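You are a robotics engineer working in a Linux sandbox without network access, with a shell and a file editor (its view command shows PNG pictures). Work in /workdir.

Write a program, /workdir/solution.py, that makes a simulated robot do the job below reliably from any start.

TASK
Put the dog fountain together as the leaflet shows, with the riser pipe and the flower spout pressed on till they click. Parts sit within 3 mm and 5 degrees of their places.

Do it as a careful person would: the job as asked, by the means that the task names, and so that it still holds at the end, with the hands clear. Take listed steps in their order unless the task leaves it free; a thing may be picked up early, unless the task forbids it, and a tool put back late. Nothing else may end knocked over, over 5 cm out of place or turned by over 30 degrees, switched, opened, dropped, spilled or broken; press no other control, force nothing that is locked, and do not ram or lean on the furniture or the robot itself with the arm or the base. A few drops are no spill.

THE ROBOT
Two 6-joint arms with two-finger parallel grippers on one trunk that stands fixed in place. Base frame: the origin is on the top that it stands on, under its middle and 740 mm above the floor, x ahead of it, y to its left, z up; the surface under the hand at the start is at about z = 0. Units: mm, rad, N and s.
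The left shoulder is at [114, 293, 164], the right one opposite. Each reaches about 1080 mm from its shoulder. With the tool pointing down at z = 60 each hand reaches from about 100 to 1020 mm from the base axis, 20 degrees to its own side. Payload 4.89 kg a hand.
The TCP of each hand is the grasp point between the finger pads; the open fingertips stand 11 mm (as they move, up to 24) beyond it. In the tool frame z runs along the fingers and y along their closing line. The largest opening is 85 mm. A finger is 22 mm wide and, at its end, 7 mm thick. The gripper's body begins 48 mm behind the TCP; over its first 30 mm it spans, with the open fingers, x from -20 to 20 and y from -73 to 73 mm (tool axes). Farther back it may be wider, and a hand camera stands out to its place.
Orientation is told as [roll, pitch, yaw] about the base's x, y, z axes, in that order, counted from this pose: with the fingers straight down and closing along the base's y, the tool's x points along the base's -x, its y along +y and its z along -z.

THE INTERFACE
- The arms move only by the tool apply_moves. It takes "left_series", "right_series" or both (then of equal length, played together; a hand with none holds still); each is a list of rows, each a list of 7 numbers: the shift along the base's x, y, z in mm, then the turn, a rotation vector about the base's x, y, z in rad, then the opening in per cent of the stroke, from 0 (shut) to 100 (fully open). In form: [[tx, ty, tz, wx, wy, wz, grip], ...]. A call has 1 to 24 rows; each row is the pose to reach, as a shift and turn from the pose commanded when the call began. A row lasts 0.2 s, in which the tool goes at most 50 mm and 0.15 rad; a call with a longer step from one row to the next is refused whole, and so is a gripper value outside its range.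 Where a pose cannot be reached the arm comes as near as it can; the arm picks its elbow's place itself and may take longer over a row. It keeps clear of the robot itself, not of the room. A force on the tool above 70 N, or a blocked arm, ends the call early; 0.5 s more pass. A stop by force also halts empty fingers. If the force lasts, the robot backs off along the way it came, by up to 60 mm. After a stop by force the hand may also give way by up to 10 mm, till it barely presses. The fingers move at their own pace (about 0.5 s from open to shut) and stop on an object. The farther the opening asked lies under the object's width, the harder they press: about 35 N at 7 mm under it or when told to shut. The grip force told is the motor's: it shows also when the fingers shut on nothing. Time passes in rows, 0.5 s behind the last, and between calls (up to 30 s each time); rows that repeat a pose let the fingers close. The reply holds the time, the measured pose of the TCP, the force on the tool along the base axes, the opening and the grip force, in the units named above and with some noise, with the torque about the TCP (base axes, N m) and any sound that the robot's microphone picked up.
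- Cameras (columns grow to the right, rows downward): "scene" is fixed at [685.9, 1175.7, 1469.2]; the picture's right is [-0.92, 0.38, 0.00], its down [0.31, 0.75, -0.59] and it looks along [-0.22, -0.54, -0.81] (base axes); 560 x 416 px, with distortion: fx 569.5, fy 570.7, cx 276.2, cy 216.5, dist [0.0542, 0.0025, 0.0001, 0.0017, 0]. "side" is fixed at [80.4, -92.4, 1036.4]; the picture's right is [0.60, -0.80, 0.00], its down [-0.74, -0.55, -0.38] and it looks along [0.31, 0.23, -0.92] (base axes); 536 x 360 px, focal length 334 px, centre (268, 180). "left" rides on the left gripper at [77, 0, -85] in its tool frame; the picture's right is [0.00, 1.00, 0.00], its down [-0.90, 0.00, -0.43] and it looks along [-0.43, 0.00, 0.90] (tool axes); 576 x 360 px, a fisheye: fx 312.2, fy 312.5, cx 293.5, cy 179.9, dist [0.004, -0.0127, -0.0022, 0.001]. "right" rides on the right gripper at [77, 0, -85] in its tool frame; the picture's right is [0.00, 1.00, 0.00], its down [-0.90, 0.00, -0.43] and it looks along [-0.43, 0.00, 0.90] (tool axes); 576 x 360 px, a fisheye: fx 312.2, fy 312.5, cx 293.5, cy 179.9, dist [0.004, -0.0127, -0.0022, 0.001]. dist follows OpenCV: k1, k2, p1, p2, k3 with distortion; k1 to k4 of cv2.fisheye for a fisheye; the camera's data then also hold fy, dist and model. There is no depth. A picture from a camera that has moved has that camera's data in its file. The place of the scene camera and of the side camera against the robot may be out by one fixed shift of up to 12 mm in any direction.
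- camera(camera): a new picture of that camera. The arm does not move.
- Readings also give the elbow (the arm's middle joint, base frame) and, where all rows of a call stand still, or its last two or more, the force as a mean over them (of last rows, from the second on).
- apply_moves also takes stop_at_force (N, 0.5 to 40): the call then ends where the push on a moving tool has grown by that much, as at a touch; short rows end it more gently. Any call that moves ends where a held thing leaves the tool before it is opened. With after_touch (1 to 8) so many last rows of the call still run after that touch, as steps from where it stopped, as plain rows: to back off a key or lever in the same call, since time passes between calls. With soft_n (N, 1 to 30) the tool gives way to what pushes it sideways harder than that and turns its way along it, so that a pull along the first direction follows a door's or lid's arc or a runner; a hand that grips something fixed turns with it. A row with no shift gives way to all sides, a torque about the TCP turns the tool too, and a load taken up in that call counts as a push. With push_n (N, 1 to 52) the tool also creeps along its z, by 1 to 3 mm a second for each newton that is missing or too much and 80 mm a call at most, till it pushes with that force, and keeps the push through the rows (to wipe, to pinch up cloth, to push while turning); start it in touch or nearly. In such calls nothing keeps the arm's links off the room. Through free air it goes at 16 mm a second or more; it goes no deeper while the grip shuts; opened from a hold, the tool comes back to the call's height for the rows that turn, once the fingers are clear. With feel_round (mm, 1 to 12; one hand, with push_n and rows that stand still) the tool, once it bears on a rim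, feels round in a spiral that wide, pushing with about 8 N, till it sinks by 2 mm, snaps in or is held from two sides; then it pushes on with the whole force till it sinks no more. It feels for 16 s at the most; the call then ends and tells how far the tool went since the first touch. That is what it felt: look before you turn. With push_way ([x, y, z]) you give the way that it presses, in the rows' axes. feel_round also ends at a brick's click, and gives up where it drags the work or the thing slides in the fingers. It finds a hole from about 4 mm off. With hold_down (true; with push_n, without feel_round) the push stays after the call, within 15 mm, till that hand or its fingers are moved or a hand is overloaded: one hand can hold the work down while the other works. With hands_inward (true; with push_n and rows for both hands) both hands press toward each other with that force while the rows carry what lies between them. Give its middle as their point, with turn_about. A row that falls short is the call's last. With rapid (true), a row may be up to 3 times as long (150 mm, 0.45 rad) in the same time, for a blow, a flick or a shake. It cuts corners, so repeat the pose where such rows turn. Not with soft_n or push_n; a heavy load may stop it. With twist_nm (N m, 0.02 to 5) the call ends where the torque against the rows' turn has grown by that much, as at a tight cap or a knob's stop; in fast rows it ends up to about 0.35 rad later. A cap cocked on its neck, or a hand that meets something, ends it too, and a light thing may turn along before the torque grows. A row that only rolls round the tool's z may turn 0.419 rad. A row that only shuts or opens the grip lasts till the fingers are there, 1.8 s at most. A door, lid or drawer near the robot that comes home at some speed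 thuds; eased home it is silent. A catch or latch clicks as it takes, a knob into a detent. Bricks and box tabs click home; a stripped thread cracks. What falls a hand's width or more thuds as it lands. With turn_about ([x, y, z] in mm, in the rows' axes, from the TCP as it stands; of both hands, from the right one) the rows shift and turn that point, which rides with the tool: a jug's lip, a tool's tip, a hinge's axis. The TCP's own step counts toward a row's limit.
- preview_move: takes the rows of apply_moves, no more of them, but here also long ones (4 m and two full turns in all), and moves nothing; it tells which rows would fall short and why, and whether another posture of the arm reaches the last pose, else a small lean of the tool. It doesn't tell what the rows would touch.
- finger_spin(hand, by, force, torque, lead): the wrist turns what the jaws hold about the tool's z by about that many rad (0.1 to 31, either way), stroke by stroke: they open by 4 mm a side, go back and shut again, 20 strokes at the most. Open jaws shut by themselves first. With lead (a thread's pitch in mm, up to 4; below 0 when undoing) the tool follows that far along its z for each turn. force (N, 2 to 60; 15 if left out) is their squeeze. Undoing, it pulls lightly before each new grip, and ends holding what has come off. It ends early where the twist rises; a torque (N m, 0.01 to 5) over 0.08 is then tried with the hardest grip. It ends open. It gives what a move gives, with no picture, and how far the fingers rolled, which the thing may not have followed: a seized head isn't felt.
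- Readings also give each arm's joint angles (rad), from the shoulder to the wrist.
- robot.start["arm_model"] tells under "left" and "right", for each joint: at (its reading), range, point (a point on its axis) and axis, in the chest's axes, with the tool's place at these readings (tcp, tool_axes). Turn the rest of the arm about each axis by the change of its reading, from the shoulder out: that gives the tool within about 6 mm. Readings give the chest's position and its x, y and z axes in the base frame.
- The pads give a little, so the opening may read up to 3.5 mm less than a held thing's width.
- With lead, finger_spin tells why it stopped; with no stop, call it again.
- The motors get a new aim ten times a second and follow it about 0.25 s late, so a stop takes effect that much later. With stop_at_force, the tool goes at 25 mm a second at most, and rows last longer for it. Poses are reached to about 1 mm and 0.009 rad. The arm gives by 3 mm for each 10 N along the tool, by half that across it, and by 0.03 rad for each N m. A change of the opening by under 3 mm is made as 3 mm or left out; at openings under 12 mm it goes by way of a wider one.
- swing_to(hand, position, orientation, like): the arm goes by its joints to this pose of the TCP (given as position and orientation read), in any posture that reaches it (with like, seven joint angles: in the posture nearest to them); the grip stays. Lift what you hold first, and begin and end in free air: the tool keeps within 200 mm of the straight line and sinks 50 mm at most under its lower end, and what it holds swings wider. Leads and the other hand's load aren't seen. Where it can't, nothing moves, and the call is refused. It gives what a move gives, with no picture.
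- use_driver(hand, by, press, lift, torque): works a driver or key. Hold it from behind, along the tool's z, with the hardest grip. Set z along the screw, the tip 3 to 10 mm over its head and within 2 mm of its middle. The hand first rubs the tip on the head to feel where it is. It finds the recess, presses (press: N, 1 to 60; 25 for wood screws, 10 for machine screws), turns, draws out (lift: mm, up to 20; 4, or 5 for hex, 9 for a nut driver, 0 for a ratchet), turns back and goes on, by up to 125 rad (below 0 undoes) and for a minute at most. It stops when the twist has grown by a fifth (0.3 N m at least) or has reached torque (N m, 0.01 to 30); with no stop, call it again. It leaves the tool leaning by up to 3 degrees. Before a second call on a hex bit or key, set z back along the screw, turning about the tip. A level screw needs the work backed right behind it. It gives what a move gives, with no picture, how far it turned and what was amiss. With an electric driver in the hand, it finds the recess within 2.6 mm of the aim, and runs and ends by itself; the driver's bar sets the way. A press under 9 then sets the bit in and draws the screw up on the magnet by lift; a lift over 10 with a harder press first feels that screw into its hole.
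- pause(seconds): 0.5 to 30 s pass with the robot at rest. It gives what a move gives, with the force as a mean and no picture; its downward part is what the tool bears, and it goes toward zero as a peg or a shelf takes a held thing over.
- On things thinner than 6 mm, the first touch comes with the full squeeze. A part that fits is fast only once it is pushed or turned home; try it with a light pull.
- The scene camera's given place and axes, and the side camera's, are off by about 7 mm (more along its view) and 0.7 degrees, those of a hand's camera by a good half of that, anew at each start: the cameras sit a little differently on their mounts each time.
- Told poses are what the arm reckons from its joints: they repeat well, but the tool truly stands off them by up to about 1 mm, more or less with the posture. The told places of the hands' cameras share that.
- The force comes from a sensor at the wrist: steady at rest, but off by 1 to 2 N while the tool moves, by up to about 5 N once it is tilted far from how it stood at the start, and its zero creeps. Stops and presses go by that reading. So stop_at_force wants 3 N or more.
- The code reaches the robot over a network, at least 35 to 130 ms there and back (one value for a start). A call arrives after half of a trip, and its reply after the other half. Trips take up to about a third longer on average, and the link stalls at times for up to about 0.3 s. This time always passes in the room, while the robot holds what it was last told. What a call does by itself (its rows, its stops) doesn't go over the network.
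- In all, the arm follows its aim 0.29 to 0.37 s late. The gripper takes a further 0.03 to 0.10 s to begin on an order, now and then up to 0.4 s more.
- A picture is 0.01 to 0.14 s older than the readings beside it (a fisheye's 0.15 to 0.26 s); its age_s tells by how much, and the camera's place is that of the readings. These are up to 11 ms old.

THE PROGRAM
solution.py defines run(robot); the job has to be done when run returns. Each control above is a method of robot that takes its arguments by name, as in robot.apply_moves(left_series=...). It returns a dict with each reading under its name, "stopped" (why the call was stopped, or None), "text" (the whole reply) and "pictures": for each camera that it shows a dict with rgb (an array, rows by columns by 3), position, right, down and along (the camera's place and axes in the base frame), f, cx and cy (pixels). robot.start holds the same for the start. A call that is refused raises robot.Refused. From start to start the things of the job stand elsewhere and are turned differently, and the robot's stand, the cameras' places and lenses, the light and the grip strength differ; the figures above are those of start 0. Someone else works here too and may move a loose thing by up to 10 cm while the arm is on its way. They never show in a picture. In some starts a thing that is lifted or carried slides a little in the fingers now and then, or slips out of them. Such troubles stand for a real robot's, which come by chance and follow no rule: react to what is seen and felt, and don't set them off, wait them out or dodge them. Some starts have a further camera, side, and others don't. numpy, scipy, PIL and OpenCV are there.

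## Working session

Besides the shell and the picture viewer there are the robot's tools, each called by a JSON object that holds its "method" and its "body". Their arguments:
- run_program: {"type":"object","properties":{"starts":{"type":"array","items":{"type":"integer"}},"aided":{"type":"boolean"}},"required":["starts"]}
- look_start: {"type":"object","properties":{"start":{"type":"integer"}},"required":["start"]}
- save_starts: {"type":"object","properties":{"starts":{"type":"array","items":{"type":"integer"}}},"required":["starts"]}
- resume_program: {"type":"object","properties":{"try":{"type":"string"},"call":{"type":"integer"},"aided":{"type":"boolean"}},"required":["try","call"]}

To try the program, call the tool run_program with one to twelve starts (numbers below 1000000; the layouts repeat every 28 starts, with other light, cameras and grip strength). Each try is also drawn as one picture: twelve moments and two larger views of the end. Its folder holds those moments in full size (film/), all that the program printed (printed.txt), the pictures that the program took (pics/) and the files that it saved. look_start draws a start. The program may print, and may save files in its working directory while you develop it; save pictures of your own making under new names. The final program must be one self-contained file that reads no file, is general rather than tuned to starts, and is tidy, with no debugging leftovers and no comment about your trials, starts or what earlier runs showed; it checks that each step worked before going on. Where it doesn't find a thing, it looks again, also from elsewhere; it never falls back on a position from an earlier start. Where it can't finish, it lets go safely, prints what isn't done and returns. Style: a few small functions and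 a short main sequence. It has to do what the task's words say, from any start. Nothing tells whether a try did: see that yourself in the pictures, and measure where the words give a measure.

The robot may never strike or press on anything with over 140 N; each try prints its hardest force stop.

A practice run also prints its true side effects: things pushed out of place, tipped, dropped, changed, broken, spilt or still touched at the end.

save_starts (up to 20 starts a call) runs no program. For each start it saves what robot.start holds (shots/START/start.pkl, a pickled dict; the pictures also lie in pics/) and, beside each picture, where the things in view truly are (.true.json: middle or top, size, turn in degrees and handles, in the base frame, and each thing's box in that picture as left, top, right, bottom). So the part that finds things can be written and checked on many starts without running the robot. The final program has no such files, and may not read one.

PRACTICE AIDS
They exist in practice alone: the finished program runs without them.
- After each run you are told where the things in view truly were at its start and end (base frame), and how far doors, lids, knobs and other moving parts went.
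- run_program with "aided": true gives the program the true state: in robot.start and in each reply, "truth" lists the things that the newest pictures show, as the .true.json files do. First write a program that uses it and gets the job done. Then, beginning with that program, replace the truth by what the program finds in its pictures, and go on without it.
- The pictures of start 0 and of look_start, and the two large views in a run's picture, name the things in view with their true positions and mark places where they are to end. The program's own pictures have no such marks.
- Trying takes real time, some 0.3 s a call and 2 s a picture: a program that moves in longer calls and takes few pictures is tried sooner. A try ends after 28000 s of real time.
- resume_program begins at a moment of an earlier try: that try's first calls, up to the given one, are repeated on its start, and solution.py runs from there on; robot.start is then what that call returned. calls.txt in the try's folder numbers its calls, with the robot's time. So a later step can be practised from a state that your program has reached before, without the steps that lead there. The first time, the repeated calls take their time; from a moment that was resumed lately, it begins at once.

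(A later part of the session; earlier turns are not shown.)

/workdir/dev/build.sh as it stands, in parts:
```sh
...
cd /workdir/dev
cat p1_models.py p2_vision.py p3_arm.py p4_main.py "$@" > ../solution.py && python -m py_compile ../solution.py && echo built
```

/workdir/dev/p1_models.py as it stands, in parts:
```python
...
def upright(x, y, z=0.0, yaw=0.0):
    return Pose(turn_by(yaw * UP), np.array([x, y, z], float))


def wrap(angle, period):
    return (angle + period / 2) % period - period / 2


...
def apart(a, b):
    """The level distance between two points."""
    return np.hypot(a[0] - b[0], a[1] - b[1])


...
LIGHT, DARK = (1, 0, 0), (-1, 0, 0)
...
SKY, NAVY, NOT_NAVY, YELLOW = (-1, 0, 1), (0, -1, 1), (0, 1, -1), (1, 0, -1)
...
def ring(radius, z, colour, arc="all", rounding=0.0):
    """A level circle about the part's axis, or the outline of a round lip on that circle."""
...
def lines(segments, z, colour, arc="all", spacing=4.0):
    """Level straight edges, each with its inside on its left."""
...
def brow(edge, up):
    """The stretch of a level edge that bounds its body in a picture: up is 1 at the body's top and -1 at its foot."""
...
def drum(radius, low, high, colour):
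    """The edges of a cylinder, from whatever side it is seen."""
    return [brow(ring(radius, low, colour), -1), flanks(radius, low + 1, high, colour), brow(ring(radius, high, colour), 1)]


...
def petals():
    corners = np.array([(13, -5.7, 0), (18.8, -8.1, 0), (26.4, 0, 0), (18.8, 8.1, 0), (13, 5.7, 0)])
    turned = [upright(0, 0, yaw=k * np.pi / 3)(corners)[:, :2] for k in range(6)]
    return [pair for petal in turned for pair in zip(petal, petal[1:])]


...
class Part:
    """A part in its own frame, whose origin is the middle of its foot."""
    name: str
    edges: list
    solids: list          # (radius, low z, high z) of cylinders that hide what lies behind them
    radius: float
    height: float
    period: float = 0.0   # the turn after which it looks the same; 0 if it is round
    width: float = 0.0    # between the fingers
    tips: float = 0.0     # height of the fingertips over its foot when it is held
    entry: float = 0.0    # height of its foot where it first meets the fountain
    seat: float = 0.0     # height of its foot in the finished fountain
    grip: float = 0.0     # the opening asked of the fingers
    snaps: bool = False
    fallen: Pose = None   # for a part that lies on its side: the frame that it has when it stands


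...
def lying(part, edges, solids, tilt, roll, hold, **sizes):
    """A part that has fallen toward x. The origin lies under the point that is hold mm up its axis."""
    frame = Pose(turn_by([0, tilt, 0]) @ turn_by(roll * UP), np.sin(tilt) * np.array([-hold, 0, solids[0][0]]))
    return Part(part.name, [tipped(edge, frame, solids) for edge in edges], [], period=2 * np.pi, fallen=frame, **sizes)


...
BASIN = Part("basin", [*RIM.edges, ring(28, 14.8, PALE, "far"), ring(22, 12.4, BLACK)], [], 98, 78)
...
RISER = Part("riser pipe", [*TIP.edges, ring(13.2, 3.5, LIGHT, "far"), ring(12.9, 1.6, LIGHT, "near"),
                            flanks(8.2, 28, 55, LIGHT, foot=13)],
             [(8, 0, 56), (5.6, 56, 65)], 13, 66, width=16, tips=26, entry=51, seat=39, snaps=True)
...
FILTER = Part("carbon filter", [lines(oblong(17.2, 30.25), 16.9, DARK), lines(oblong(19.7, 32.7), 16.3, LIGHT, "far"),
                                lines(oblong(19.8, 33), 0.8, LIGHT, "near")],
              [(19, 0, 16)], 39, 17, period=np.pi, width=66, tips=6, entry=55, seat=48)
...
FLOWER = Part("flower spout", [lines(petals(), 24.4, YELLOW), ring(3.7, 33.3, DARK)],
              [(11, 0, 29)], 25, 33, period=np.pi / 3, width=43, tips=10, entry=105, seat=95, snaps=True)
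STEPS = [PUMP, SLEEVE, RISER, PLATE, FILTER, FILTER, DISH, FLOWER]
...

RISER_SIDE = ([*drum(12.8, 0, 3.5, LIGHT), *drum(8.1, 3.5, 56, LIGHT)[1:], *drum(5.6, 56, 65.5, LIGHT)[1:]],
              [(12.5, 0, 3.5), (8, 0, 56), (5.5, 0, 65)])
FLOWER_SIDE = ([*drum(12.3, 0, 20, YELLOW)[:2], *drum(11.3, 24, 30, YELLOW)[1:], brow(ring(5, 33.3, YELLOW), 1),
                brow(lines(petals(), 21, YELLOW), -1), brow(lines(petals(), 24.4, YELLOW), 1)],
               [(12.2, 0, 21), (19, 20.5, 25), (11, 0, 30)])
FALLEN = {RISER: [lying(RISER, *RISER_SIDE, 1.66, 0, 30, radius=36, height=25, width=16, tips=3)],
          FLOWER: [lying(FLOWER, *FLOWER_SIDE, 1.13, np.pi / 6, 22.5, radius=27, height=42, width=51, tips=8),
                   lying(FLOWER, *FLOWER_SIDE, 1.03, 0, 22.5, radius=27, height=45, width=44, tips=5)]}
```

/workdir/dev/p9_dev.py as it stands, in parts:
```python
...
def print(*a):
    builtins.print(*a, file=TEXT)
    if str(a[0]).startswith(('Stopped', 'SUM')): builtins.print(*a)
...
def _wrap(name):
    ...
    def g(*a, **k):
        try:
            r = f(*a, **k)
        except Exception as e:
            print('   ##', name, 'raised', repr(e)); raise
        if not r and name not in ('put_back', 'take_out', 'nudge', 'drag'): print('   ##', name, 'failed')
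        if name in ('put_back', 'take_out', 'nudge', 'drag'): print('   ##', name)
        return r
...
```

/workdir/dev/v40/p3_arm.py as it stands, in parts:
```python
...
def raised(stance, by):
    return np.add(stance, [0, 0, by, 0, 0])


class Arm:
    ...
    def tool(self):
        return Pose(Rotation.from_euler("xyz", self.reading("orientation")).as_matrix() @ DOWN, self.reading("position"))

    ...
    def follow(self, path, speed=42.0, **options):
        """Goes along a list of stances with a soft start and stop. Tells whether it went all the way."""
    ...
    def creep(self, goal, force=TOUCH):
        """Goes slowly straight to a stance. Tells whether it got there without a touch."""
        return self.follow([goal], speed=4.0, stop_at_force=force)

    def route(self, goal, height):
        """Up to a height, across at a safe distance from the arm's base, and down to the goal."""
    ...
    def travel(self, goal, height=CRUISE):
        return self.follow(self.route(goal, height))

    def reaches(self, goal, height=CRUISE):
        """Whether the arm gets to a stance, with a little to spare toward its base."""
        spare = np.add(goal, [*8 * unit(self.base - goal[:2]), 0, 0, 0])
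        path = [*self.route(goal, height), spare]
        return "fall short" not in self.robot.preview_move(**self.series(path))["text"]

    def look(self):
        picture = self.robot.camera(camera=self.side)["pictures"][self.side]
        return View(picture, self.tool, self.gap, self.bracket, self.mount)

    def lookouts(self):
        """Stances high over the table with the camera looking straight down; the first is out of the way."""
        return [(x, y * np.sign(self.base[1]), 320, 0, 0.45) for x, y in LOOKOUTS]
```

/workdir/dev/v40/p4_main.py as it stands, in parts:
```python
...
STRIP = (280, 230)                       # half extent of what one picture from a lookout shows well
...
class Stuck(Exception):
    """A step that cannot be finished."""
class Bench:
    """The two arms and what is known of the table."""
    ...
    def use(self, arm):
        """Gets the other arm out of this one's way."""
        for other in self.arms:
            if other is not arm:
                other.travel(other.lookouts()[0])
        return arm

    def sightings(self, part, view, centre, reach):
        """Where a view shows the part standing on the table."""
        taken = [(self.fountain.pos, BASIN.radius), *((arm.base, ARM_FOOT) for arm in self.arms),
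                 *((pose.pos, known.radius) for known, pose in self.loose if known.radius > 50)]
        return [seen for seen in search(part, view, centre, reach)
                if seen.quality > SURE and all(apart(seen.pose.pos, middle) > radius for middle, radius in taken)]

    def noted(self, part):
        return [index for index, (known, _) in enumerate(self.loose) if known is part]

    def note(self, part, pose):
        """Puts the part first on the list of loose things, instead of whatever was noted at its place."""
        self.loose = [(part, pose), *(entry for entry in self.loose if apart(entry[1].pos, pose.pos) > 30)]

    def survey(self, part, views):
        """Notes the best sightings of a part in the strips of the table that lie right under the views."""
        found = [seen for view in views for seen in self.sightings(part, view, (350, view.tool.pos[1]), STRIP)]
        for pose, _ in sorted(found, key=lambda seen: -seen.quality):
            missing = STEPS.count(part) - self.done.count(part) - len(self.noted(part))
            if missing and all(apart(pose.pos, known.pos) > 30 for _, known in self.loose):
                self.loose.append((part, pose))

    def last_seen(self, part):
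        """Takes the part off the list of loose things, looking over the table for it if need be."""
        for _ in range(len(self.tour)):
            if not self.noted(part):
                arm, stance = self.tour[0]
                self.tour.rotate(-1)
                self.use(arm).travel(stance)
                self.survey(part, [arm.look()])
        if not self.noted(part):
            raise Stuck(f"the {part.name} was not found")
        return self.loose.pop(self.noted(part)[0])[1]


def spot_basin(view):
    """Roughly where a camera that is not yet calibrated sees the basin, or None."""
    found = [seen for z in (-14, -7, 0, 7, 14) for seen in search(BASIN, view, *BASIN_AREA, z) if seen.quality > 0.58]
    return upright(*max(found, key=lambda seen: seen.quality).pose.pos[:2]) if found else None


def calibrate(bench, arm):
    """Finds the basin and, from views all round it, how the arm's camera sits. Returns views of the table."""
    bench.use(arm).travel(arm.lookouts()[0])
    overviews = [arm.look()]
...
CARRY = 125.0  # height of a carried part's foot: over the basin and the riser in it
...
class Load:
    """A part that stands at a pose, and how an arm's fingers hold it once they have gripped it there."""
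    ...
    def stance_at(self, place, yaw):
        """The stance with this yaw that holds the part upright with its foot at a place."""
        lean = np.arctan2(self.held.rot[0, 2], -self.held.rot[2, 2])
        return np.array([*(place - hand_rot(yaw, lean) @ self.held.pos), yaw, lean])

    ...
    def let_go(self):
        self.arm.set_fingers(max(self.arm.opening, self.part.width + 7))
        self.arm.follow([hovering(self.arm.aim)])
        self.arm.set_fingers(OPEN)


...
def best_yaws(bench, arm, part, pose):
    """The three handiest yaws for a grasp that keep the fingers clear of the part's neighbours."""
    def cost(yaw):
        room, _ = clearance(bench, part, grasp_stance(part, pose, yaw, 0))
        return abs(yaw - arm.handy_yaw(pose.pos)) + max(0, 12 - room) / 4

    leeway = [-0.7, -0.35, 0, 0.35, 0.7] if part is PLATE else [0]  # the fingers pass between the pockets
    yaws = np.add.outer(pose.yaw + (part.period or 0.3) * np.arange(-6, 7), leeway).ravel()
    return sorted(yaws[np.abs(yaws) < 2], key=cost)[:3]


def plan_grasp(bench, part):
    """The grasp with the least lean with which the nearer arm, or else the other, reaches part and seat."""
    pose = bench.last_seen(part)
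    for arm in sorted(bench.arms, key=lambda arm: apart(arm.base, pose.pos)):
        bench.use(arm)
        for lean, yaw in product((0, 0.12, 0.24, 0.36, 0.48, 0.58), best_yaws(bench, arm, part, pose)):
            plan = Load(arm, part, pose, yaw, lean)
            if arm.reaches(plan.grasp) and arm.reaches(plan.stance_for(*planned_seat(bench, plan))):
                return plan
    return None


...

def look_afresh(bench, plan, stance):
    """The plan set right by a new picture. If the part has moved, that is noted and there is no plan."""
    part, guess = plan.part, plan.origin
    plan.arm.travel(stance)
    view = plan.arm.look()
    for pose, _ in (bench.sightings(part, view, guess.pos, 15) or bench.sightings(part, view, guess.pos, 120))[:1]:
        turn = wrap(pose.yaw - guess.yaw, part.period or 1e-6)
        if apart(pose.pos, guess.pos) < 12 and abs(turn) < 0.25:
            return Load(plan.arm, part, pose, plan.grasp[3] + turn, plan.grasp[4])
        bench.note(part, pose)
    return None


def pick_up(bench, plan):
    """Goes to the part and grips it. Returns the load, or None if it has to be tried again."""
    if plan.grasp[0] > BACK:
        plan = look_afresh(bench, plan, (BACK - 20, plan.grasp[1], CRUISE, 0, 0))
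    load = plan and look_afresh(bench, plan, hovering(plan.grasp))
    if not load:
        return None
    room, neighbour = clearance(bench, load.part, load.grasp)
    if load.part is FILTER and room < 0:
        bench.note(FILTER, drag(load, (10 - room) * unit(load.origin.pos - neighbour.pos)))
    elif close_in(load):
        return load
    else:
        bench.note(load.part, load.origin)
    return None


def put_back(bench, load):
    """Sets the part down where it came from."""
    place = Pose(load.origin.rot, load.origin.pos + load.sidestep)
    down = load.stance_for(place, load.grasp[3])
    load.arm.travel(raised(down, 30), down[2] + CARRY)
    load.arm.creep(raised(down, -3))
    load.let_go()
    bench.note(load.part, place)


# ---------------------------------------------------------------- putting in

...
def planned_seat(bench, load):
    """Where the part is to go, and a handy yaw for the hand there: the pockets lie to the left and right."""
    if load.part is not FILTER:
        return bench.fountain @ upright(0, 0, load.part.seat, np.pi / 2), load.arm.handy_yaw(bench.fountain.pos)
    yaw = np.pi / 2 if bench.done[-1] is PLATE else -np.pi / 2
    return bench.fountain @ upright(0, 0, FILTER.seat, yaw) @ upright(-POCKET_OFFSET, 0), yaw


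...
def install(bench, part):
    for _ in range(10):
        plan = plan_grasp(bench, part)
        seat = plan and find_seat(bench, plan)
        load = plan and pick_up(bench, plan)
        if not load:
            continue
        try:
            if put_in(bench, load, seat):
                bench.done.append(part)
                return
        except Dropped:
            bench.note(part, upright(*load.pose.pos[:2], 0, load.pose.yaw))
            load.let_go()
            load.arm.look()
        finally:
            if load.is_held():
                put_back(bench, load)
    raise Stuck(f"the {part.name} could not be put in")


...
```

```bash
cd /workdir/dev; grep -oh "row [0-9]*: [^;)]*" ../runs/0[1-4]*/log.txt | sed 's/row [0-9]*: //' | sort | uniq -c; python - <<'E'
p='p1_models.py'; s=open(p).read()
i=s.index('\n\nRISER_SIDE')
s=s[:i].rstrip('\n')+'''

RISER_SIDE = ([*drum(12.8, 0, 3.5, LIGHT), *drum(8.1, 3.5, 56, LIGHT)[1:], *drum(5.6, 56, 65.5, LIGHT)[1:]],
              [(12.5, 0, 3.5), (8, 0, 56), (5.5, 0, 65)])
FLOWER_SIDE = ([*drum(12.3, 0, 20, YELLOW)[:2], *drum(11.3, 25, 28.5, YELLOW)[1:], brow(ring(6.5, 33.3, YELLOW), 1),
                brow(lines(petals(), 22.2, YELLOW), -1), brow(lines(petals(), 24.4, YELLOW), 1)],
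               [(12.3, 0, 31), (20.5, 20.5, 25)])
FALLEN = [lying(RISER, *RISER_SIDE, 1.66, 0, 30, radius=36, height=25, width=16, tips=3),
          lying(FLOWER, *FLOWER_SIDE, 1.13, np.pi / 6, 22.5, radius=27, height=42, width=51, tips=8),  # on two petals
          lying(FLOWER, *FLOWER_SIDE, 1.03, 0, 22.5, radius=27, height=45, width=44, tips=5)]          # on one petal
'''
s=s.replace("fallen: Pose = None   # for a part that lies on its side: the frame that it has when it stands","fallen: Pose = None   # for a part that lies on its side: where its foot and axis are")
open(p,'w').write(s)

p='p3_arm.py'; s=open(p).read()
s=s.replace('''        return self.follow(self.route(goal, height))
''','''        """Goes to a stance. Where the other arm is in the way, it tries again from a step farther out."""
        if not self.follow(self.route(goal, height)) and "other arm" in self.reply["text"] and self.aim[2] > 100:
            self.follow([self.aim + [50, 0, 0, 0, 0]])
            self.follow(self.route(goal, height))
''')
s=s.replace('''        path = [*self.route(goal, height), spare]
''','''        path = [*self.route(goal, height)[:-1], *np.linspace(np.r_[goal[:2], height, goal[3:]], goal, 9), spare]
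''')
open(p,'w').write(s)

p='p4_main.py'; s=open(p).read()
a=s.index('    def noted(self'); b=s.index('    def note(self')
s=s[:a]+'''    def noted(self, part):
        return [index for index, (known, _) in enumerate(self.loose) if known.name == part.name]

    def misses(self, part):
        return sum(step.name == part.name for step in STEPS[len(self.done):]) > len(self.noted(part))

'''+s[b:]
a=s.index('    def survey(self'); b=s.index('def spot_basin')
s=s[:a]+'''    def survey(self, part, views):
        """Notes the best sightings of a part, standing or else fallen, in the strips of the table under the views."""
        for shape in [*set(STEPS), *FALLEN]:
            if shape.name == part.name and self.misses(part):
                found = [seen for view in views for seen in self.sightings(shape, view, (350, view.tool.pos[1]), STRIP)]
                for pose, _ in sorted(found, key=lambda seen: -seen.quality):
                    if self.misses(part) and all(apart(pose.pos, known.pos) > 30 for _, known in self.loose):
                        self.loose.append((shape, pose))

    def last_seen(self, part):
        """Takes the part's shape and pose off the list of loose things, looking over the table for it if need be."""
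        for _ in range(len(self.tour)):
            if not self.noted(part):
                arm, stance = self.tour[0]
                self.tour.rotate(-1)
                self.use(arm).travel(stance)
                self.survey(part, [arm.look()])
        if not self.noted(part):
            raise Stuck(f"the {part.name} was not found")
        return self.loose.pop(self.noted(part)[0])

    def open_place(self, arm):
        """The place on an arm's side of the table with the most room round it."""
        def room(place):
            return min(apart(place, pose.pos) - thing.radius - 2 * thing.height
                       for thing, pose in [*self.loose, (BASIN, self.fountain)])
        return max(product((360, 420), (400, 470, 540) if arm.base[1] > 0 else (-170, -240, -310)), key=room)


'''+s[b:]
s=s.replace("(part.period or 0.3) * np.arange(-6, 7)","min(part.period or 0.3, np.pi) * np.arange(-6, 7)")
s=s.replace('''    pose = bench.last_seen(part)
''','''    part, pose = bench.last_seen(part)
''')
a=s.index('def look_afresh'); b=s.index('def pick_up')
s=s[:a]+'''def look_afresh(bench, plan, stance):
    """The plan set right by a new picture. If the part has moved, it is looked for and there is no plan."""
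    part, guess = plan.part, plan.origin
    plan.arm.travel(stance)
    view = plan.arm.look()
    for pose, _ in bench.sightings(part, view, guess.pos, 15)[:1]:
        turn = wrap(pose.yaw - guess.yaw, part.period or 1e-6)
        if apart(pose.pos, guess.pos) < 12 and abs(turn) < 0.25:
            return Load(plan.arm, part, pose, plan.grasp[3] + turn, plan.grasp[4])
    bench.survey(part, [view])
    return None


'''+s[b:]
a=s.index('def put_back'); b=s.index('# ---------------------------------------------------------------- putting in')
s=s[:a]+'''def set_down(load, place, yaw):
    """Sets the part on the table and lets go. Returns its pose there."""
    arm, down = load.arm, load.stance_at(place, yaw)
    arm.follow([raised(arm.aim, 50)])
    arm.travel(raised(down, 30), down[2] + CARRY)
    arm.creep(raised(down, -3))
    pose = upright(*place, load.pose.yaw)
    load.let_go()
    return pose


def stand_up(bench, part, plan):
    """Lays a fallen part down in the open, takes it again with a leaning hand and turns it onto its foot."""
    load = pick_up(bench, plan)
    if load:
        place, yaw = planned_seat(bench, load)
        pose = set_down(load, place.pos, yaw)
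        lean = plan.part.fallen.tilt * (0.6 if np.cos(pose.yaw - yaw) > 0 else -0.4)
        load = pick_up(bench, Load(plan.arm, plan.part, pose, yaw, lean))
    if load:
        load.held = load.held @ plan.part.fallen
        bench.note(part, set_down(load, place.pos, yaw))


'''+s[b:]
s=s.replace('''    if load.part is not FILTER:
        return bench.fountain @''','''    if load.part.fallen:
        yaw = np.copysign(np.pi / 2, load.arm.base[1])
        return upright(*bench.open_place(load.arm), 0, yaw + load.origin.yaw - load.grasp[3]), yaw
    if load.part is not FILTER:
        return bench.fountain @''')
s=s.replace('''    for _ in range(10):
        plan = plan_grasp(bench, part)
''','''    for _ in range(12):
        plan = plan_grasp(bench, part)
        if plan and plan.part.fallen:
            stand_up(bench, part, plan)
            continue
''')
s=s.replace("                put_back(bench, load)\n","                bench.note(part, set_down(load, load.origin.pos + load.sidestep, load.grasp[3]))\n")
open(p,'w').write(s)

p='p9_dev.py'; s=open(p).read()
s=s.replace("'put_back'","'set_down', 'stand_up'")
open(p,'w').write(s)
p='lv.py'; s=open(p).read()
open(p,'w').write(s)
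E
grep -n "set_down" p9_dev.py | cut -c1-200; cat > x1.py <<'E'

def full(name):
    return [(t['centre'], t['yaw'], t['tilt']) for t in TRUTH[0] if name in t['name']]

def _run(robot):
    """Drops riser and flower in the open, then has the program stand them up."""
    bench = Bench(robot)
    for arm in bench.arms:
        arm.travel(arm.lookouts()[0], 340)
    views = [view for arm in reversed(bench.arms) for view in calibrate(bench, arm)]
    for part in sorted(set(STEPS), key=lambda part: -part.radius):
        bench.survey(part, views)
    rng = np.random.default_rng(int(abs(bench.fountain.pos[0]) * 100))
    for part in (RISER, FLOWER, RISER, FLOWER):
        CUR[0] = part.name; print('=====', part.name); dropped = False
        for n in range(7):
            try:
                plan = plan_grasp(bench, part)
            except Stuck:
                print('SUM', part.name, 'lost'); break
            if plan and plan.part.fallen:
                stand_up(bench, part, plan); plan.arm.travel(np.r_[plan.arm.aim[:2], 165, plan.arm.aim[3], 0]); plan.arm.look()
                print('SUM   after stand_up', plan.arm.side, full(part.name))
                if full(part.name) and full(part.name)[0][2] < 3: break
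                continue
            load = plan and pick_up(bench, plan)
            if not load:
                print('SUM   no', 'load' if plan else 'plan'); continue
            arm = load.arm
            arm.follow([raised(arm.aim, 60)])
            arm.travel(np.r_[arm.aim[0] + 30, arm.aim[1], arm.aim[2], rng.uniform(-1.9, 1.9), arm.aim[4] + rng.choice([-0.3, 0.3])], 100)
            arm.follow([raised(arm.aim, -25)])
            load.let_go()
            arm.follow([np.r_[arm.aim[:2], 260, 0, 0.45]])
            arm.look()
            print('SUM', part.name, 'dropped', full(part.name))
            bench.note(part, upright(*load.pose.pos[:2]))
    bench.use(None)
E
./build.sh p9_dev.py x1.py
```

```text
     83 the arm would meet the other arm
      2 the arm would meet the robot's body
82:        if not r and name not in ('set_down', 'stand_up', 'take_out', 'nudge', 'drag'): print('   ##', name, 'failed')
83:        if name in ('set_down', 'stand_up', 'take_out', 'nudge', 'drag'): print('   ##', name)
86:for _n in ('plan_grasp', 'pick_up', 'bring_over', 'lower_in', 'is_seated', 'set_down', 'stand_up', 'take_out', 'sight_seat', 'nudge', 'drag'): _wrap(_n)
built
```

{"method": "run_program", "body": {"starts": [56,57,60,63], "aided": true}}

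```text
start 56: the program ran to its end; ended at 483 s after 270 calls; force stops 0; side effects: none; picture: runs/042_start56/film.png
truly, at the start (base frame, mm): fountain basin middle [298.0, 142.0, 39.0], turned -91.0 degrees; cordless pump middle [284.0, 578.0, 21.0], turned -66.0 degrees; foam sleeve middle [403.0, 575.0, 11.0], turned -102.0 degrees; filter plate middle [295.0, 385.0, 11.0], turned -70.0 degrees; carbon filter middle [481.0, 182.0, 9.0], turned 8.0 degrees; carbon filter middle [452.0, -31.0, 9.0], turned 23.0 degrees; drinking dish middle [298.0, -91.0, 11.0], turned -90.0 degrees; riser pipe middle [375.0, -235.0, 33.0], turned 145.0 degrees; flower spout middle [477.0, -250.0, 17.0], turned -145.0 degrees; leaflet middle [639.0, 125.0, 133.0], turned -93.0 degrees; clay flowerpot middle [665.0, 730.0, 44.0], turned -180.0 degrees
truly, at the end (base frame, mm): fountain basin middle [208.0, 135.0, 39.0], turned -86.0 degrees; cordless pump middle [284.0, 578.0, 21.0], turned -66.0 degrees; foam sleeve middle [403.0, 575.0, 11.0], turned -102.0 degrees; filter plate middle [295.0, 385.0, 11.0], turned -70.0 degrees; carbon filter middle [481.0, 182.0, 9.0], turned 8.0 degrees; carbon filter middle [452.0, -31.0, 9.0], turned 23.0 degrees; drinking dish middle [298.0, -91.0, 11.0], turned -90.0 degrees; riser pipe middle [360.0, -310.0, 33.0], turned 112.0 degrees; flower spout middle [418.0, -170.0, 17.0], turned -29.0 degrees; clay flowerpot middle [675.0, -410.0, 44.0], turned -180.0 degrees
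SUM riser pipe dropped [([393.0, -224.0, 33.0], 119.0, 0)]
SUM   no load
SUM riser pipe dropped [([416.0, -207.0, 33.0], -118.0, 0)]
SUM   no load
SUM riser pipe dropped [([446.0, -262.0, 9.0], -166.0, 95)]
SUM   no load
SUM   after stand_up right [([446.0, -262.0, 9.0], -166.0, 95)]
SUM   no load
SUM   no load
SUM   no load
SUM   no load
SUM   no load
SUM   no load
SUM flower spout dropped [([475.0, -228.0, 18.0], 64.0, 59)]
SUM   after stand_up right [([360.0, -310.0, 33.0], 112.0, 0)]
SUM   no load
SUM   after stand_up right [([418.0, -170.0, 17.0], -29.0, 0)]

start 57: the program ran to its end; ended at 2087 s after 316 calls; force stops 0; side effects: none; picture: runs/042_start57/film.png
truly, at the start (base frame, mm): fountain basin middle [254.0, 143.0, 39.0], turned -99.0 degrees; cordless pump middle [267.0, 536.0, 21.0], turned -119.0 degrees; foam sleeve middle [427.0, 553.0, 11.0], turned -55.0 degrees; filter plate middle [274.0, 384.0, 11.0], turned -78.0 degrees; carbon filter middle [452.0, 315.0, 9.0], turned -1.0 degrees; carbon filter middle [430.0, -42.0, 9.0], turned -14.0 degrees; drinking dish middle [266.0, -98.0, 11.0], turned -90.0 degrees; riser pipe middle [327.0, -280.0, 33.0], turned 151.0 degrees; flower spout middle [399.0, -278.0, 17.0], turned 152.0 degrees; leaflet middle [626.0, 215.0, 133.0], turned -95.0 degrees
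truly, at the end (base frame, mm): fountain basin middle [254.0, 143.0, 39.0], turned -99.0 degrees; cordless pump middle [267.0, 536.0, 21.0], turned -119.0 degrees; foam sleeve middle [427.0, 553.0, 11.0], turned -55.0 degrees; filter plate middle [274.0, 384.0, 11.0], turned -78.0 degrees; carbon filter middle [452.0, 315.0, 9.0], turned -1.0 degrees; carbon filter middle [430.0, -42.0, 9.0], turned -14.0 degrees; drinking dish middle [266.0, -98.0, 11.0], turned -90.0 degrees; riser pipe middle [419.0, -310.0, 33.0], turned 67.0 degrees; flower spout middle [546.0, -291.0, 17.0], turned -12.0 degrees; clay flowerpot middle [675.0, -410.0, 44.0], turned 180.0 degrees; leaflet middle [626.0, 215.0, 133.0], turned -95.0 degrees
SUM riser pipe dropped [([369.0, -279.0, 27.0], 139.0, 60)]
SUM   no load
SUM   after stand_up right [([369.0, -279.0, 27.0], 139.0, 60)]
SUM   after stand_up right [([369.0, -279.0, 27.0], 139.0, 60)]
SUM   after stand_up right [([369.0, -279.0, 27.0], 139.0, 60)]
SUM   after stand_up right [([369.0, -279.0, 27.0], 139.0, 60)]
SUM   after stand_up left [([369.0, -279.0, 27.0], 139.0, 60)]
SUM flower spout dropped [([546.0, -291.0, 17.0], -12.0, 180)]
SUM   no load
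SUM   no load
SUM   after stand_up right [([546.0, -291.0, 17.0], -12.0, 180)]
SUM   after stand_up left [([546.0, -291.0, 17.0], -12.0, 180)]
SUM   after stand_up right [([546.0, -291.0, 17.0], -12.0, 180)]
SUM   no load
SUM   after stand_up right [([419.0, -310.0, 33.0], 67.0, 0)]
SUM   after stand_up right [([546.0, -291.0, 17.0], -12.0, 180)]
SUM   after stand_up right [([546.0, -291.0, 17.0], -12.0, 180)]
SUM   after stand_up right [([546.0, -291.0, 17.0], -12.0, 180)]
SUM   after stand_up right [([546.0, -291.0, 17.0], -12.0, 180)]
SUM   no load
SUM   after stand_up right [([546.0, -291.0, 17.0], -12.0, 180)]
SUM   after stand_up right [([546.0, -291.0, 17.0], -12.0, 180)]

start 60: the program ran to its end; ended at 2975 s after 461 calls; force stops 0; side effects: none; picture: runs/042_start60/film.png
truly, at the start (base frame, mm): fountain basin middle [284.0, 143.0, 39.0], turned -95.0 degrees; cordless pump middle [154.0, 560.0, 21.0], turned -112.0 degrees; foam sleeve middle [362.0, 561.0, 11.0], turned -80.0 degrees; filter plate middle [295.0, 385.0, 11.0], turned -70.0 degrees; carbon filter middle [452.0, 325.0, 9.0], turned 10.0 degrees; carbon filter middle [446.0, 83.0, 9.0], turned -18.0 degrees; drinking dish middle [273.0, -92.0, 11.0], turned -89.0 degrees; riser pipe middle [275.0, -251.0, 33.0], turned 149.0 degrees; flower spout middle [440.0, -269.0, 17.0], turned -169.0 degrees; leaflet middle [618.0, 110.0, 133.0], turned -83.0 degrees; clay flowerpot middle [665.0, 730.0, 44.0], turned 180.0 degrees
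truly, at the end (base frame, mm): fountain basin middle [284.0, 143.0, 39.0], turned -95.0 degrees; cordless pump middle [154.0, 560.0, 21.0], turned -112.0 degrees; foam sleeve middle [362.0, 561.0, 11.0], turned -80.0 degrees; filter plate middle [295.0, 385.0, 11.0], turned -70.0 degrees; carbon filter middle [452.0, 325.0, 9.0], turned 10.0 degrees; carbon filter middle [446.0, 83.0, 9.0], turned -18.0 degrees; drinking dish middle [273.0, -92.0, 11.0], turned -89.0 degrees; riser pipe middle [420.0, -310.0, 33.0], turned 23.0 degrees; flower spout middle [550.0, -360.0, 17.0], turned -42.0 degrees; clay flowerpot middle [675.0, -410.0, 44.0], turned 180.0 degrees
SUM riser pipe dropped [([295.0, -238.0, 33.0], 55.0, 0)]
SUM   no load
SUM riser pipe dropped [([324.0, -253.0, 33.0], -42.0, 0)]
SUM   no load
SUM riser pipe dropped [([336.0, -255.0, 33.0], -23.0, 0)]
SUM riser pipe dropped [([355.0, -244.0, 33.0], -65.0, 0)]
SUM   no load
SUM flower spout dropped [([550.0, -360.0, 17.0], -42.0, 180)]
SUM   no load
SUM   after stand_up right [([550.0, -360.0, 17.0], -42.0, 180)]
SUM   no load
SUM   after stand_up right [([550.0, -360.0, 17.0], -42.0, 180)]
SUM   no load
SUM   after stand_up right [([550.0, -360.0, 17.0], -42.0, 180)]
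SUM riser pipe dropped [([382.0, -229.0, 33.0], 28.0, 0)]
SUM   no load
SUM riser pipe dropped [([431.0, -227.0, 33.0], 49.0, 0)]
SUM   no load
SUM riser pipe dropped [([523.0, -206.0, 9.0], 110.0, 95)]
SUM   no load
SUM   after stand_up right [([420.0, -310.0, 33.0], 23.0, 0)]
SUM   no load
SUM   after stand_up right [([550.0, -360.0, 17.0], -42.0, 180)]
SUM   no load
SUM   after stand_up right [([550.0, -360.0, 17.0], -42.0, 180)]
SUM   no load
SUM   after stand_up right [([550.0, -360.0, 17.0], -42.0, 180)]
SUM   no load

start 63: the program ran to its end; ended at 2251 s after 389 calls; force stops 0; side effects: none; picture: runs/042_start63/film.png
truly, at the start (base frame, mm): fountain basin middle [259.0, 144.0, 39.0], turned -98.0 degrees; cordless pump middle [222.0, 579.0, 21.0], turned -91.0 degrees; foam sleeve middle [406.0, 571.0, 11.0], turned -77.0 degrees; filter plate middle [293.0, 379.0, 11.0], turned -76.0 degrees; carbon filter middle [454.0, 217.0, 9.0], turned 21.0 degrees; carbon filter middle [451.0, 85.0, 9.0], turned 5.0 degrees; drinking dish middle [274.0, -86.0, 11.0], turned -92.0 degrees; riser pipe middle [201.0, -220.0, 33.0], turned -171.0 degrees; flower spout middle [393.0, -243.0, 17.0], turned -142.0 degrees; leaflet middle [630.0, 179.0, 133.0], turned -86.0 degrees; clay flowerpot middle [665.0, 730.0, 44.0], turned 180.0 degrees; clay flowerpot middle [675.0, -410.0, 44.0], turned 180.0 degrees
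truly, at the end (base frame, mm): fountain basin middle [259.0, 144.0, 39.0], turned -98.0 degrees; cordless pump middle [222.0, 579.0, 21.0], turned -91.0 degrees; foam sleeve middle [406.0, 571.0, 11.0], turned -77.0 degrees; filter plate middle [293.0, 379.0, 11.0], turned -76.0 degrees; carbon filter middle [454.0, 217.0, 9.0], turned 21.0 degrees; carbon filter middle [451.0, 85.0, 9.0], turned 5.0 degrees; drinking dish middle [274.0, -86.0, 11.0], turned -92.0 degrees; riser pipe middle [421.0, -310.0, 33.0], turned 157.0 degrees; flower spout middle [546.0, -250.0, 17.0], turned 3.0 degrees; clay flowerpot middle [675.0, -410.0, 44.0], turned 180.0 degrees; leaflet middle [630.0, 179.0, 133.0], turned -86.0 degrees
SUM riser pipe dropped [([236.0, -205.0, 33.0], 33.0, 0)]
SUM   no load
SUM riser pipe dropped [([281.0, -204.0, 33.0], 33.0, 0)]
SUM   no load
SUM riser pipe dropped [([322.0, -233.0, 9.0], -1.0, 95)]
SUM   no load
SUM   after stand_up right [([420.0, -170.0, 33.0], 67.0, 0)]
SUM flower spout dropped [([546.0, -250.0, 17.0], 3.0, 158)]
SUM   no load
SUM   no load
SUM   after stand_up right [([546.0, -250.0, 17.0], 3.0, 158)]
SUM   after stand_up right [([546.0, -250.0, 17.0], 3.0, 158)]
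SUM   no load
SUM   after stand_up right [([546.0, -250.0, 17.0], 3.0, 158)]
SUM riser pipe dropped [([454.0, -154.0, 33.0], 104.0, 0)]
SUM   no load
SUM riser pipe dropped [([420.0, -140.0, 9.0], -133.0, 95)]
SUM   no load
SUM   after stand_up right [([421.0, -310.0, 33.0], 157.0, 0)]
SUM   after stand_up right [([546.0, -250.0, 17.0], 3.0, 158)]
SUM   no load
SUM   after stand_up right [([546.0, -250.0, 17.0], 3.0, 158)]
SUM   after stand_up right [([546.0, -250.0, 17.0], 3.0, 158)]
SUM   no load
SUM   after stand_up right [([546.0, -250.0, 17.0], 3.0, 158)]
SUM   after stand_up right [([546.0, -250.0, 17.0], 3.0, 158)]
```

```bash
cd /workdir/dev; grep -v "^ \[.*move\|in hand" ../runs/042_start56/log.txt | awk '/=====/{n++} n==2' | cut -c1-210 | head -30; echo; grep -v "^ \[.*move\|in hand" ../runs/042_start60/log.txt | awk '/=====/{n++} n==2' | cut -c1-210 | grep -v "0\.[0-6][0-9]*)\] [0-9.]*s$\|\[\] " | head -50
```

```text
===== flower spout
 [127] look 38 look_afresh right t=236.8 at [ 430.5 -250.2  164.7    0.     0. ] gap 85.1 [([478.0, -250.0, 17.0], -145.0, 0, [0.0, 33.0])]
      search 38 flower spout [([477.9, -250.5], 0.613, 1.0)] 0.3s
 [129] look 39 look_afresh right t=239.6 at [ 477.7  -251.    101.8     0.62    0.01] gap 85.1 [([478.0, -250.0, 17.0], -145.0, 0, [0.0, 33.0])]
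      search 39 flower spout [([478.0, -250.7], 0.608, 0.99)] 0.3s
   ## pick_up failed
SUM   no load
 [138] look 40 look_afresh right t=251.1 at [ 430.   -250.6   164.7    -0.      0.01] gap 85.1 [([478.0, -250.0, 17.0], -145.0, 0, [0.0, 33.0])]
      search 40 flower spout [([478.0, -250.2], 0.612, 0.96)] 0.3s
 [140] look 41 look_afresh right t=254.0 at [ 478.3  -250.3   102.4     0.61    0.  ] gap 85.1 [([478.0, -250.0, 17.0], -145.0, 0, [0.0, 33.0])]
      search 41 flower spout [([478.1, -250.7], 0.612, 1.0)] 0.4s
   ## pick_up failed
SUM   no load
 [149] look 42 look_afresh right t=265.4 at [ 430.  -250.8  164.6    0.     0. ] gap 85.1 [([478.0, -250.0, 17.0], -145.0, 0, [0.0, 33.0])]
      search 42 flower spout [([477.5, -250.4], 0.614, 1.0)] 0.2s
 [151] look 43 look_afresh right t=268.2 at [ 477.4  -251.    102.3     0.62    0.01] gap 85.1 [([478.0, -250.0, 17.0], -145.0, 0, [0.0, 33.0])]
      search 43 flower spout [([477.8, -250.6], 0.608, 1.0)] 0.2s
   ## pick_up failed
SUM   no load
 [160] look 44 look_afresh right t=279.6 at [ 430.2 -250.8  164.6    0.     0. ] gap 85.1 [([478.0, -250.0, 17.0], -145.0, 0, [0.0, 33.0])]
      search 44 flower spout [([477.6, -250.2], 0.613, 1.0)] 0.3s
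 [162] look 45 look_afresh right t=282.4 at [ 477.6  -250.2   101.9     0.61    0.01] gap 85.1 [([478.0, -250.0, 17.0], -145.0, 0, [0.0, 33.0])]
      search 45 flower spout [([477.8, -250.4], 0.613, 1.0)] 0.4s
   ## pick_up failed
SUM   no load
 [171] look 46 look_afresh right t=294.1 at [ 430.   -249.9   165.      0.01    0.  ] gap 85.1 [([478.0, -250.0, 17.0], -145.0, 0, [0.0, 33.0])]
      search 46 flower spout [([477.4, -250.3], 0.611, 1.0)] 0.5s
 [173] look 47 look_afresh right t=296.9 at [ 477.6  -250.1   102.1     0.61    0.  ] gap 85.1 [([478.0, -250.0, 17.0], -145.0, 0, [0.0, 33.0])]
      search 47 flower spout [([477.9, -250.6], 0.611, 1.0)] 0.5s
   ## pick_up failed

===== flower spout
 [114] look 31 look_afresh right t=184.8 at [ 440.3  -269.4   101.9     0.19    0.  ] gap 84.7 [([440.0, -269.0, 17.0], -169.0, 0, [0.0, 33.0])]
      search 31 flower spout [([438.9, -268.7], 0.202, 1.0)] 0.5s
 [117] look 32 close_in right t=189.9 at [ 439.2 -269.    31.2    0.2    0. ] gap 57.7 [([440.0, -269.0, 17.0], -169.0, 0, [0.0, 33.0])]
 [126] look 33 _run right t=204.7 at [ 468.8  -269.2   260.4    -0.      0.45] gap 85.3 [([550.0, -360.0, 17.0], -42.0, 180, [0.0, 33.0])]
SUM flower spout dropped [([550.0, -360.0, 17.0], -42.0, 180)]
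 [130] look 34 look_afresh right t=206.8 at [ 430.2 -269.   164.7   -0.    -0. ] gap 85.3 [([550.0, -360.0, 17.0], -42.0, 180, [0.0, 33.0])]
   ## pick_up failed
SUM   no load
 [132] look 35 last_seen left t=85.7 at [370.   460.2  320.6    0.     0.45] gap 85.3 [([550.0, -360.0, 17.0], -42.0, 180, [0.0, 33.0])]
 [133] look 36 last_seen right t=239.4 at [ 370.2  -459.5   319.9     0.      0.45] gap 85.3 [([550.0, -360.0, 17.0], -42.0, 180, [0.0, 33.0])]
 [137] look 37 look_afresh right t=301.8 at [ 429.7 -361.1  164.7    0.     0. ] gap 85.3 [([550.0, -360.0, 17.0], -42.0, 180, [0.0, 33.0])]
   ## pick_up failed
   ## stand_up
 [138] look 38 _run right t=301.8 at [ 429.7 -361.1  164.7    0.     0. ] gap 85.3 [([550.0, -360.0, 17.0], -42.0, 180, [0.0, 33.0])]
SUM   after stand_up right [([550.0, -360.0, 17.0], -42.0, 180)]
 [141] look 39 last_seen left t=336.8 at [429.8  169.5  320.1    0.     0.45] gap 85.3 [([550.0, -360.0, 17.0], -42.0, 180, [0.0, 33.0])]
 [144] look 40 last_seen right t=372.3 at [ 430.4  -169.8   320.      0.      0.45] gap 85.3 [([550.0, -360.0, 17.0], -42.0, 180, [0.0, 33.0])]
 [147] look 41 last_seen left t=408.2 at [299.8   60.1  320.1    0.     0.45] gap 85.3 [([550.0, -360.0, 17.0], -42.0, 180, [0.0, 33.0])]
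 [150] look 42 last_seen right t=444.4 at [300.   -59.5  320.2    0.     0.45] gap 85.3 [([550.0, -360.0, 17.0], -42.0, 180, [0.0, 33.0])]
 [153] look 43 last_seen left t=479.7 at [470.1  315.   320.1   -0.     0.45] gap 85.3 [([550.0, -360.0, 17.0], -42.0, 180, [0.0, 33.0])]
 [156] look 44 last_seen right t=514.0 at [ 469.9  -314.5   319.9     0.      0.45] gap 85.3 [([550.0, -360.0, 17.0], -42.0, 180, [0.0, 33.0])]
      search 44 flower spout [([547.1, -358.8], 0.338, 0.8)] 1.8s
 [160] look 45 look_afresh right t=517.9 at [ 430.2 -359.   164.7   -0.     0. ] gap 85.3 [([550.0, -360.0, 17.0], -42.0, 180, [0.0, 33.0])]
   ## pick_up failed
SUM   no load
 [163] look 46 last_seen left t=553.6 at [470.1    0.1  320.1   -0.     0.45] gap 85.3 [([550.0, -360.0, 17.0], -42.0, 180, [0.0, 33.0])]
 [166] look 47 last_seen right t=590.7 at [470.4    0.3  320.    -0.     0.45] gap 85.3 [([550.0, -360.0, 17.0], -42.0, 180, [0.0, 33.0])]
 [169] look 48 last_seen left t=626.2 at [470.3  540.   320.3   -0.     0.45] gap 85.3 [([550.0, -360.0, 17.0], -42.0, 180, [0.0, 33.0])]
 [172] look 49 last_seen right t=660.0 at [ 470.2  -540.1   319.8    -0.      0.45] gap 85.3 [([550.0, -360.0, 17.0], -42.0, 180, [0.0, 33.0])]
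 [174] look 50 last_seen left t=658.1 at [370.1  459.6  320.1   -0.     0.45] gap 85.3 [([550.0, -360.0, 17.0], -42.0, 180, [0.0, 33.0])]
 [175] look 51 last_seen right t=691.8 at [ 370.1  -460.3   320.     -0.      0.45] gap 85.3 [([550.0, -360.0, 17.0], -42.0, 180, [0.0, 33.0])]
 [179] look 52 look_afresh right t=754.1 at [ 429.9  -361.9   165.3    -0.      0.01] gap 85.3 [([550.0, -360.0, 17.0], -42.0, 180, [0.0, 33.0])]
   ## pick_up failed
   ## stand_up
 [180] look 53 _run right t=754.1 at [ 429.9  -361.9   165.3    -0.      0.01] gap 85.3 [([550.0, -360.0, 17.0], -42.0, 180, [0.0, 33.0])]
SUM   after stand_up right [([550.0, -360.0, 17.0], -42.0, 180)]
 [183] look 54 last_seen left t=789.1 at [430.2  170.   320.3   -0.     0.45] gap 85.3 [([550.0, -360.0, 17.0], -42.0, 180, [0.0, 33.0])]
 [186] look 55 last_seen right t=824.6 at [ 429.6  -169.8   319.8    -0.      0.45] gap 85.3 [([550.0, -360.0, 17.0], -42.0, 180, [0.0, 33.0])]
 [189] look 56 last_seen left t=860.5 at [300.    59.8  320.7   -0.     0.45] gap 85.3 [([550.0, -360.0, 17.0], -42.0, 180, [0.0, 33.0])]
 [192] look 57 last_seen right t=896.8 at [299.9  -60.   319.8   -0.     0.45] gap 85.3 [([550.0, -360.0, 17.0], -42.0, 180, [0.0, 33.0])]
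 [195] look 58 last_seen left t=932.1 at [470.6  314.6  320.2   -0.     0.45] gap 85.3 [([550.0, -360.0, 17.0], -42.0, 180, [0.0, 33.0])]
 [198] look 59 last_seen right t=966.4 at [ 470.4  -315.1   319.8    -0.      0.45] gap 85.3 [([550.0, -360.0, 17.0], -42.0, 180, [0.0, 33.0])]
      search 59 flower spout [([546.9, -358.9], 0.331, 0.85)] 2.9s
 [202] look 60 look_afresh right t=970.6 at [ 429.9 -358.8  165.7    0.     0. ] gap 85.3 [([550.0, -360.0, 17.0], -42.0, 180, [0.0, 33.0])]
   ## pick_up failed
SUM   no load
 [205] look 61 last_seen left t=1006.3 at [469.7   -0.1  320.2   -0.     0.45] gap 85.3 [([550.0, -360.0, 17.0], -42.0, 180, [0.0, 33.0])]
 [208] look 62 last_seen right t=1043.4 at [469.9   -0.4  319.7   -0.     0.45] gap 85.3 [([550.0, -360.0, 17.0], -42.0, 180, [0.0, 33.0])]
 [211] look 63 last_seen left t=1078.9 at [469.9  540.4  320.1   -0.     0.45] gap 85.3 [([550.0, -360.0, 17.0], -42.0, 180, [0.0, 33.0])]
```

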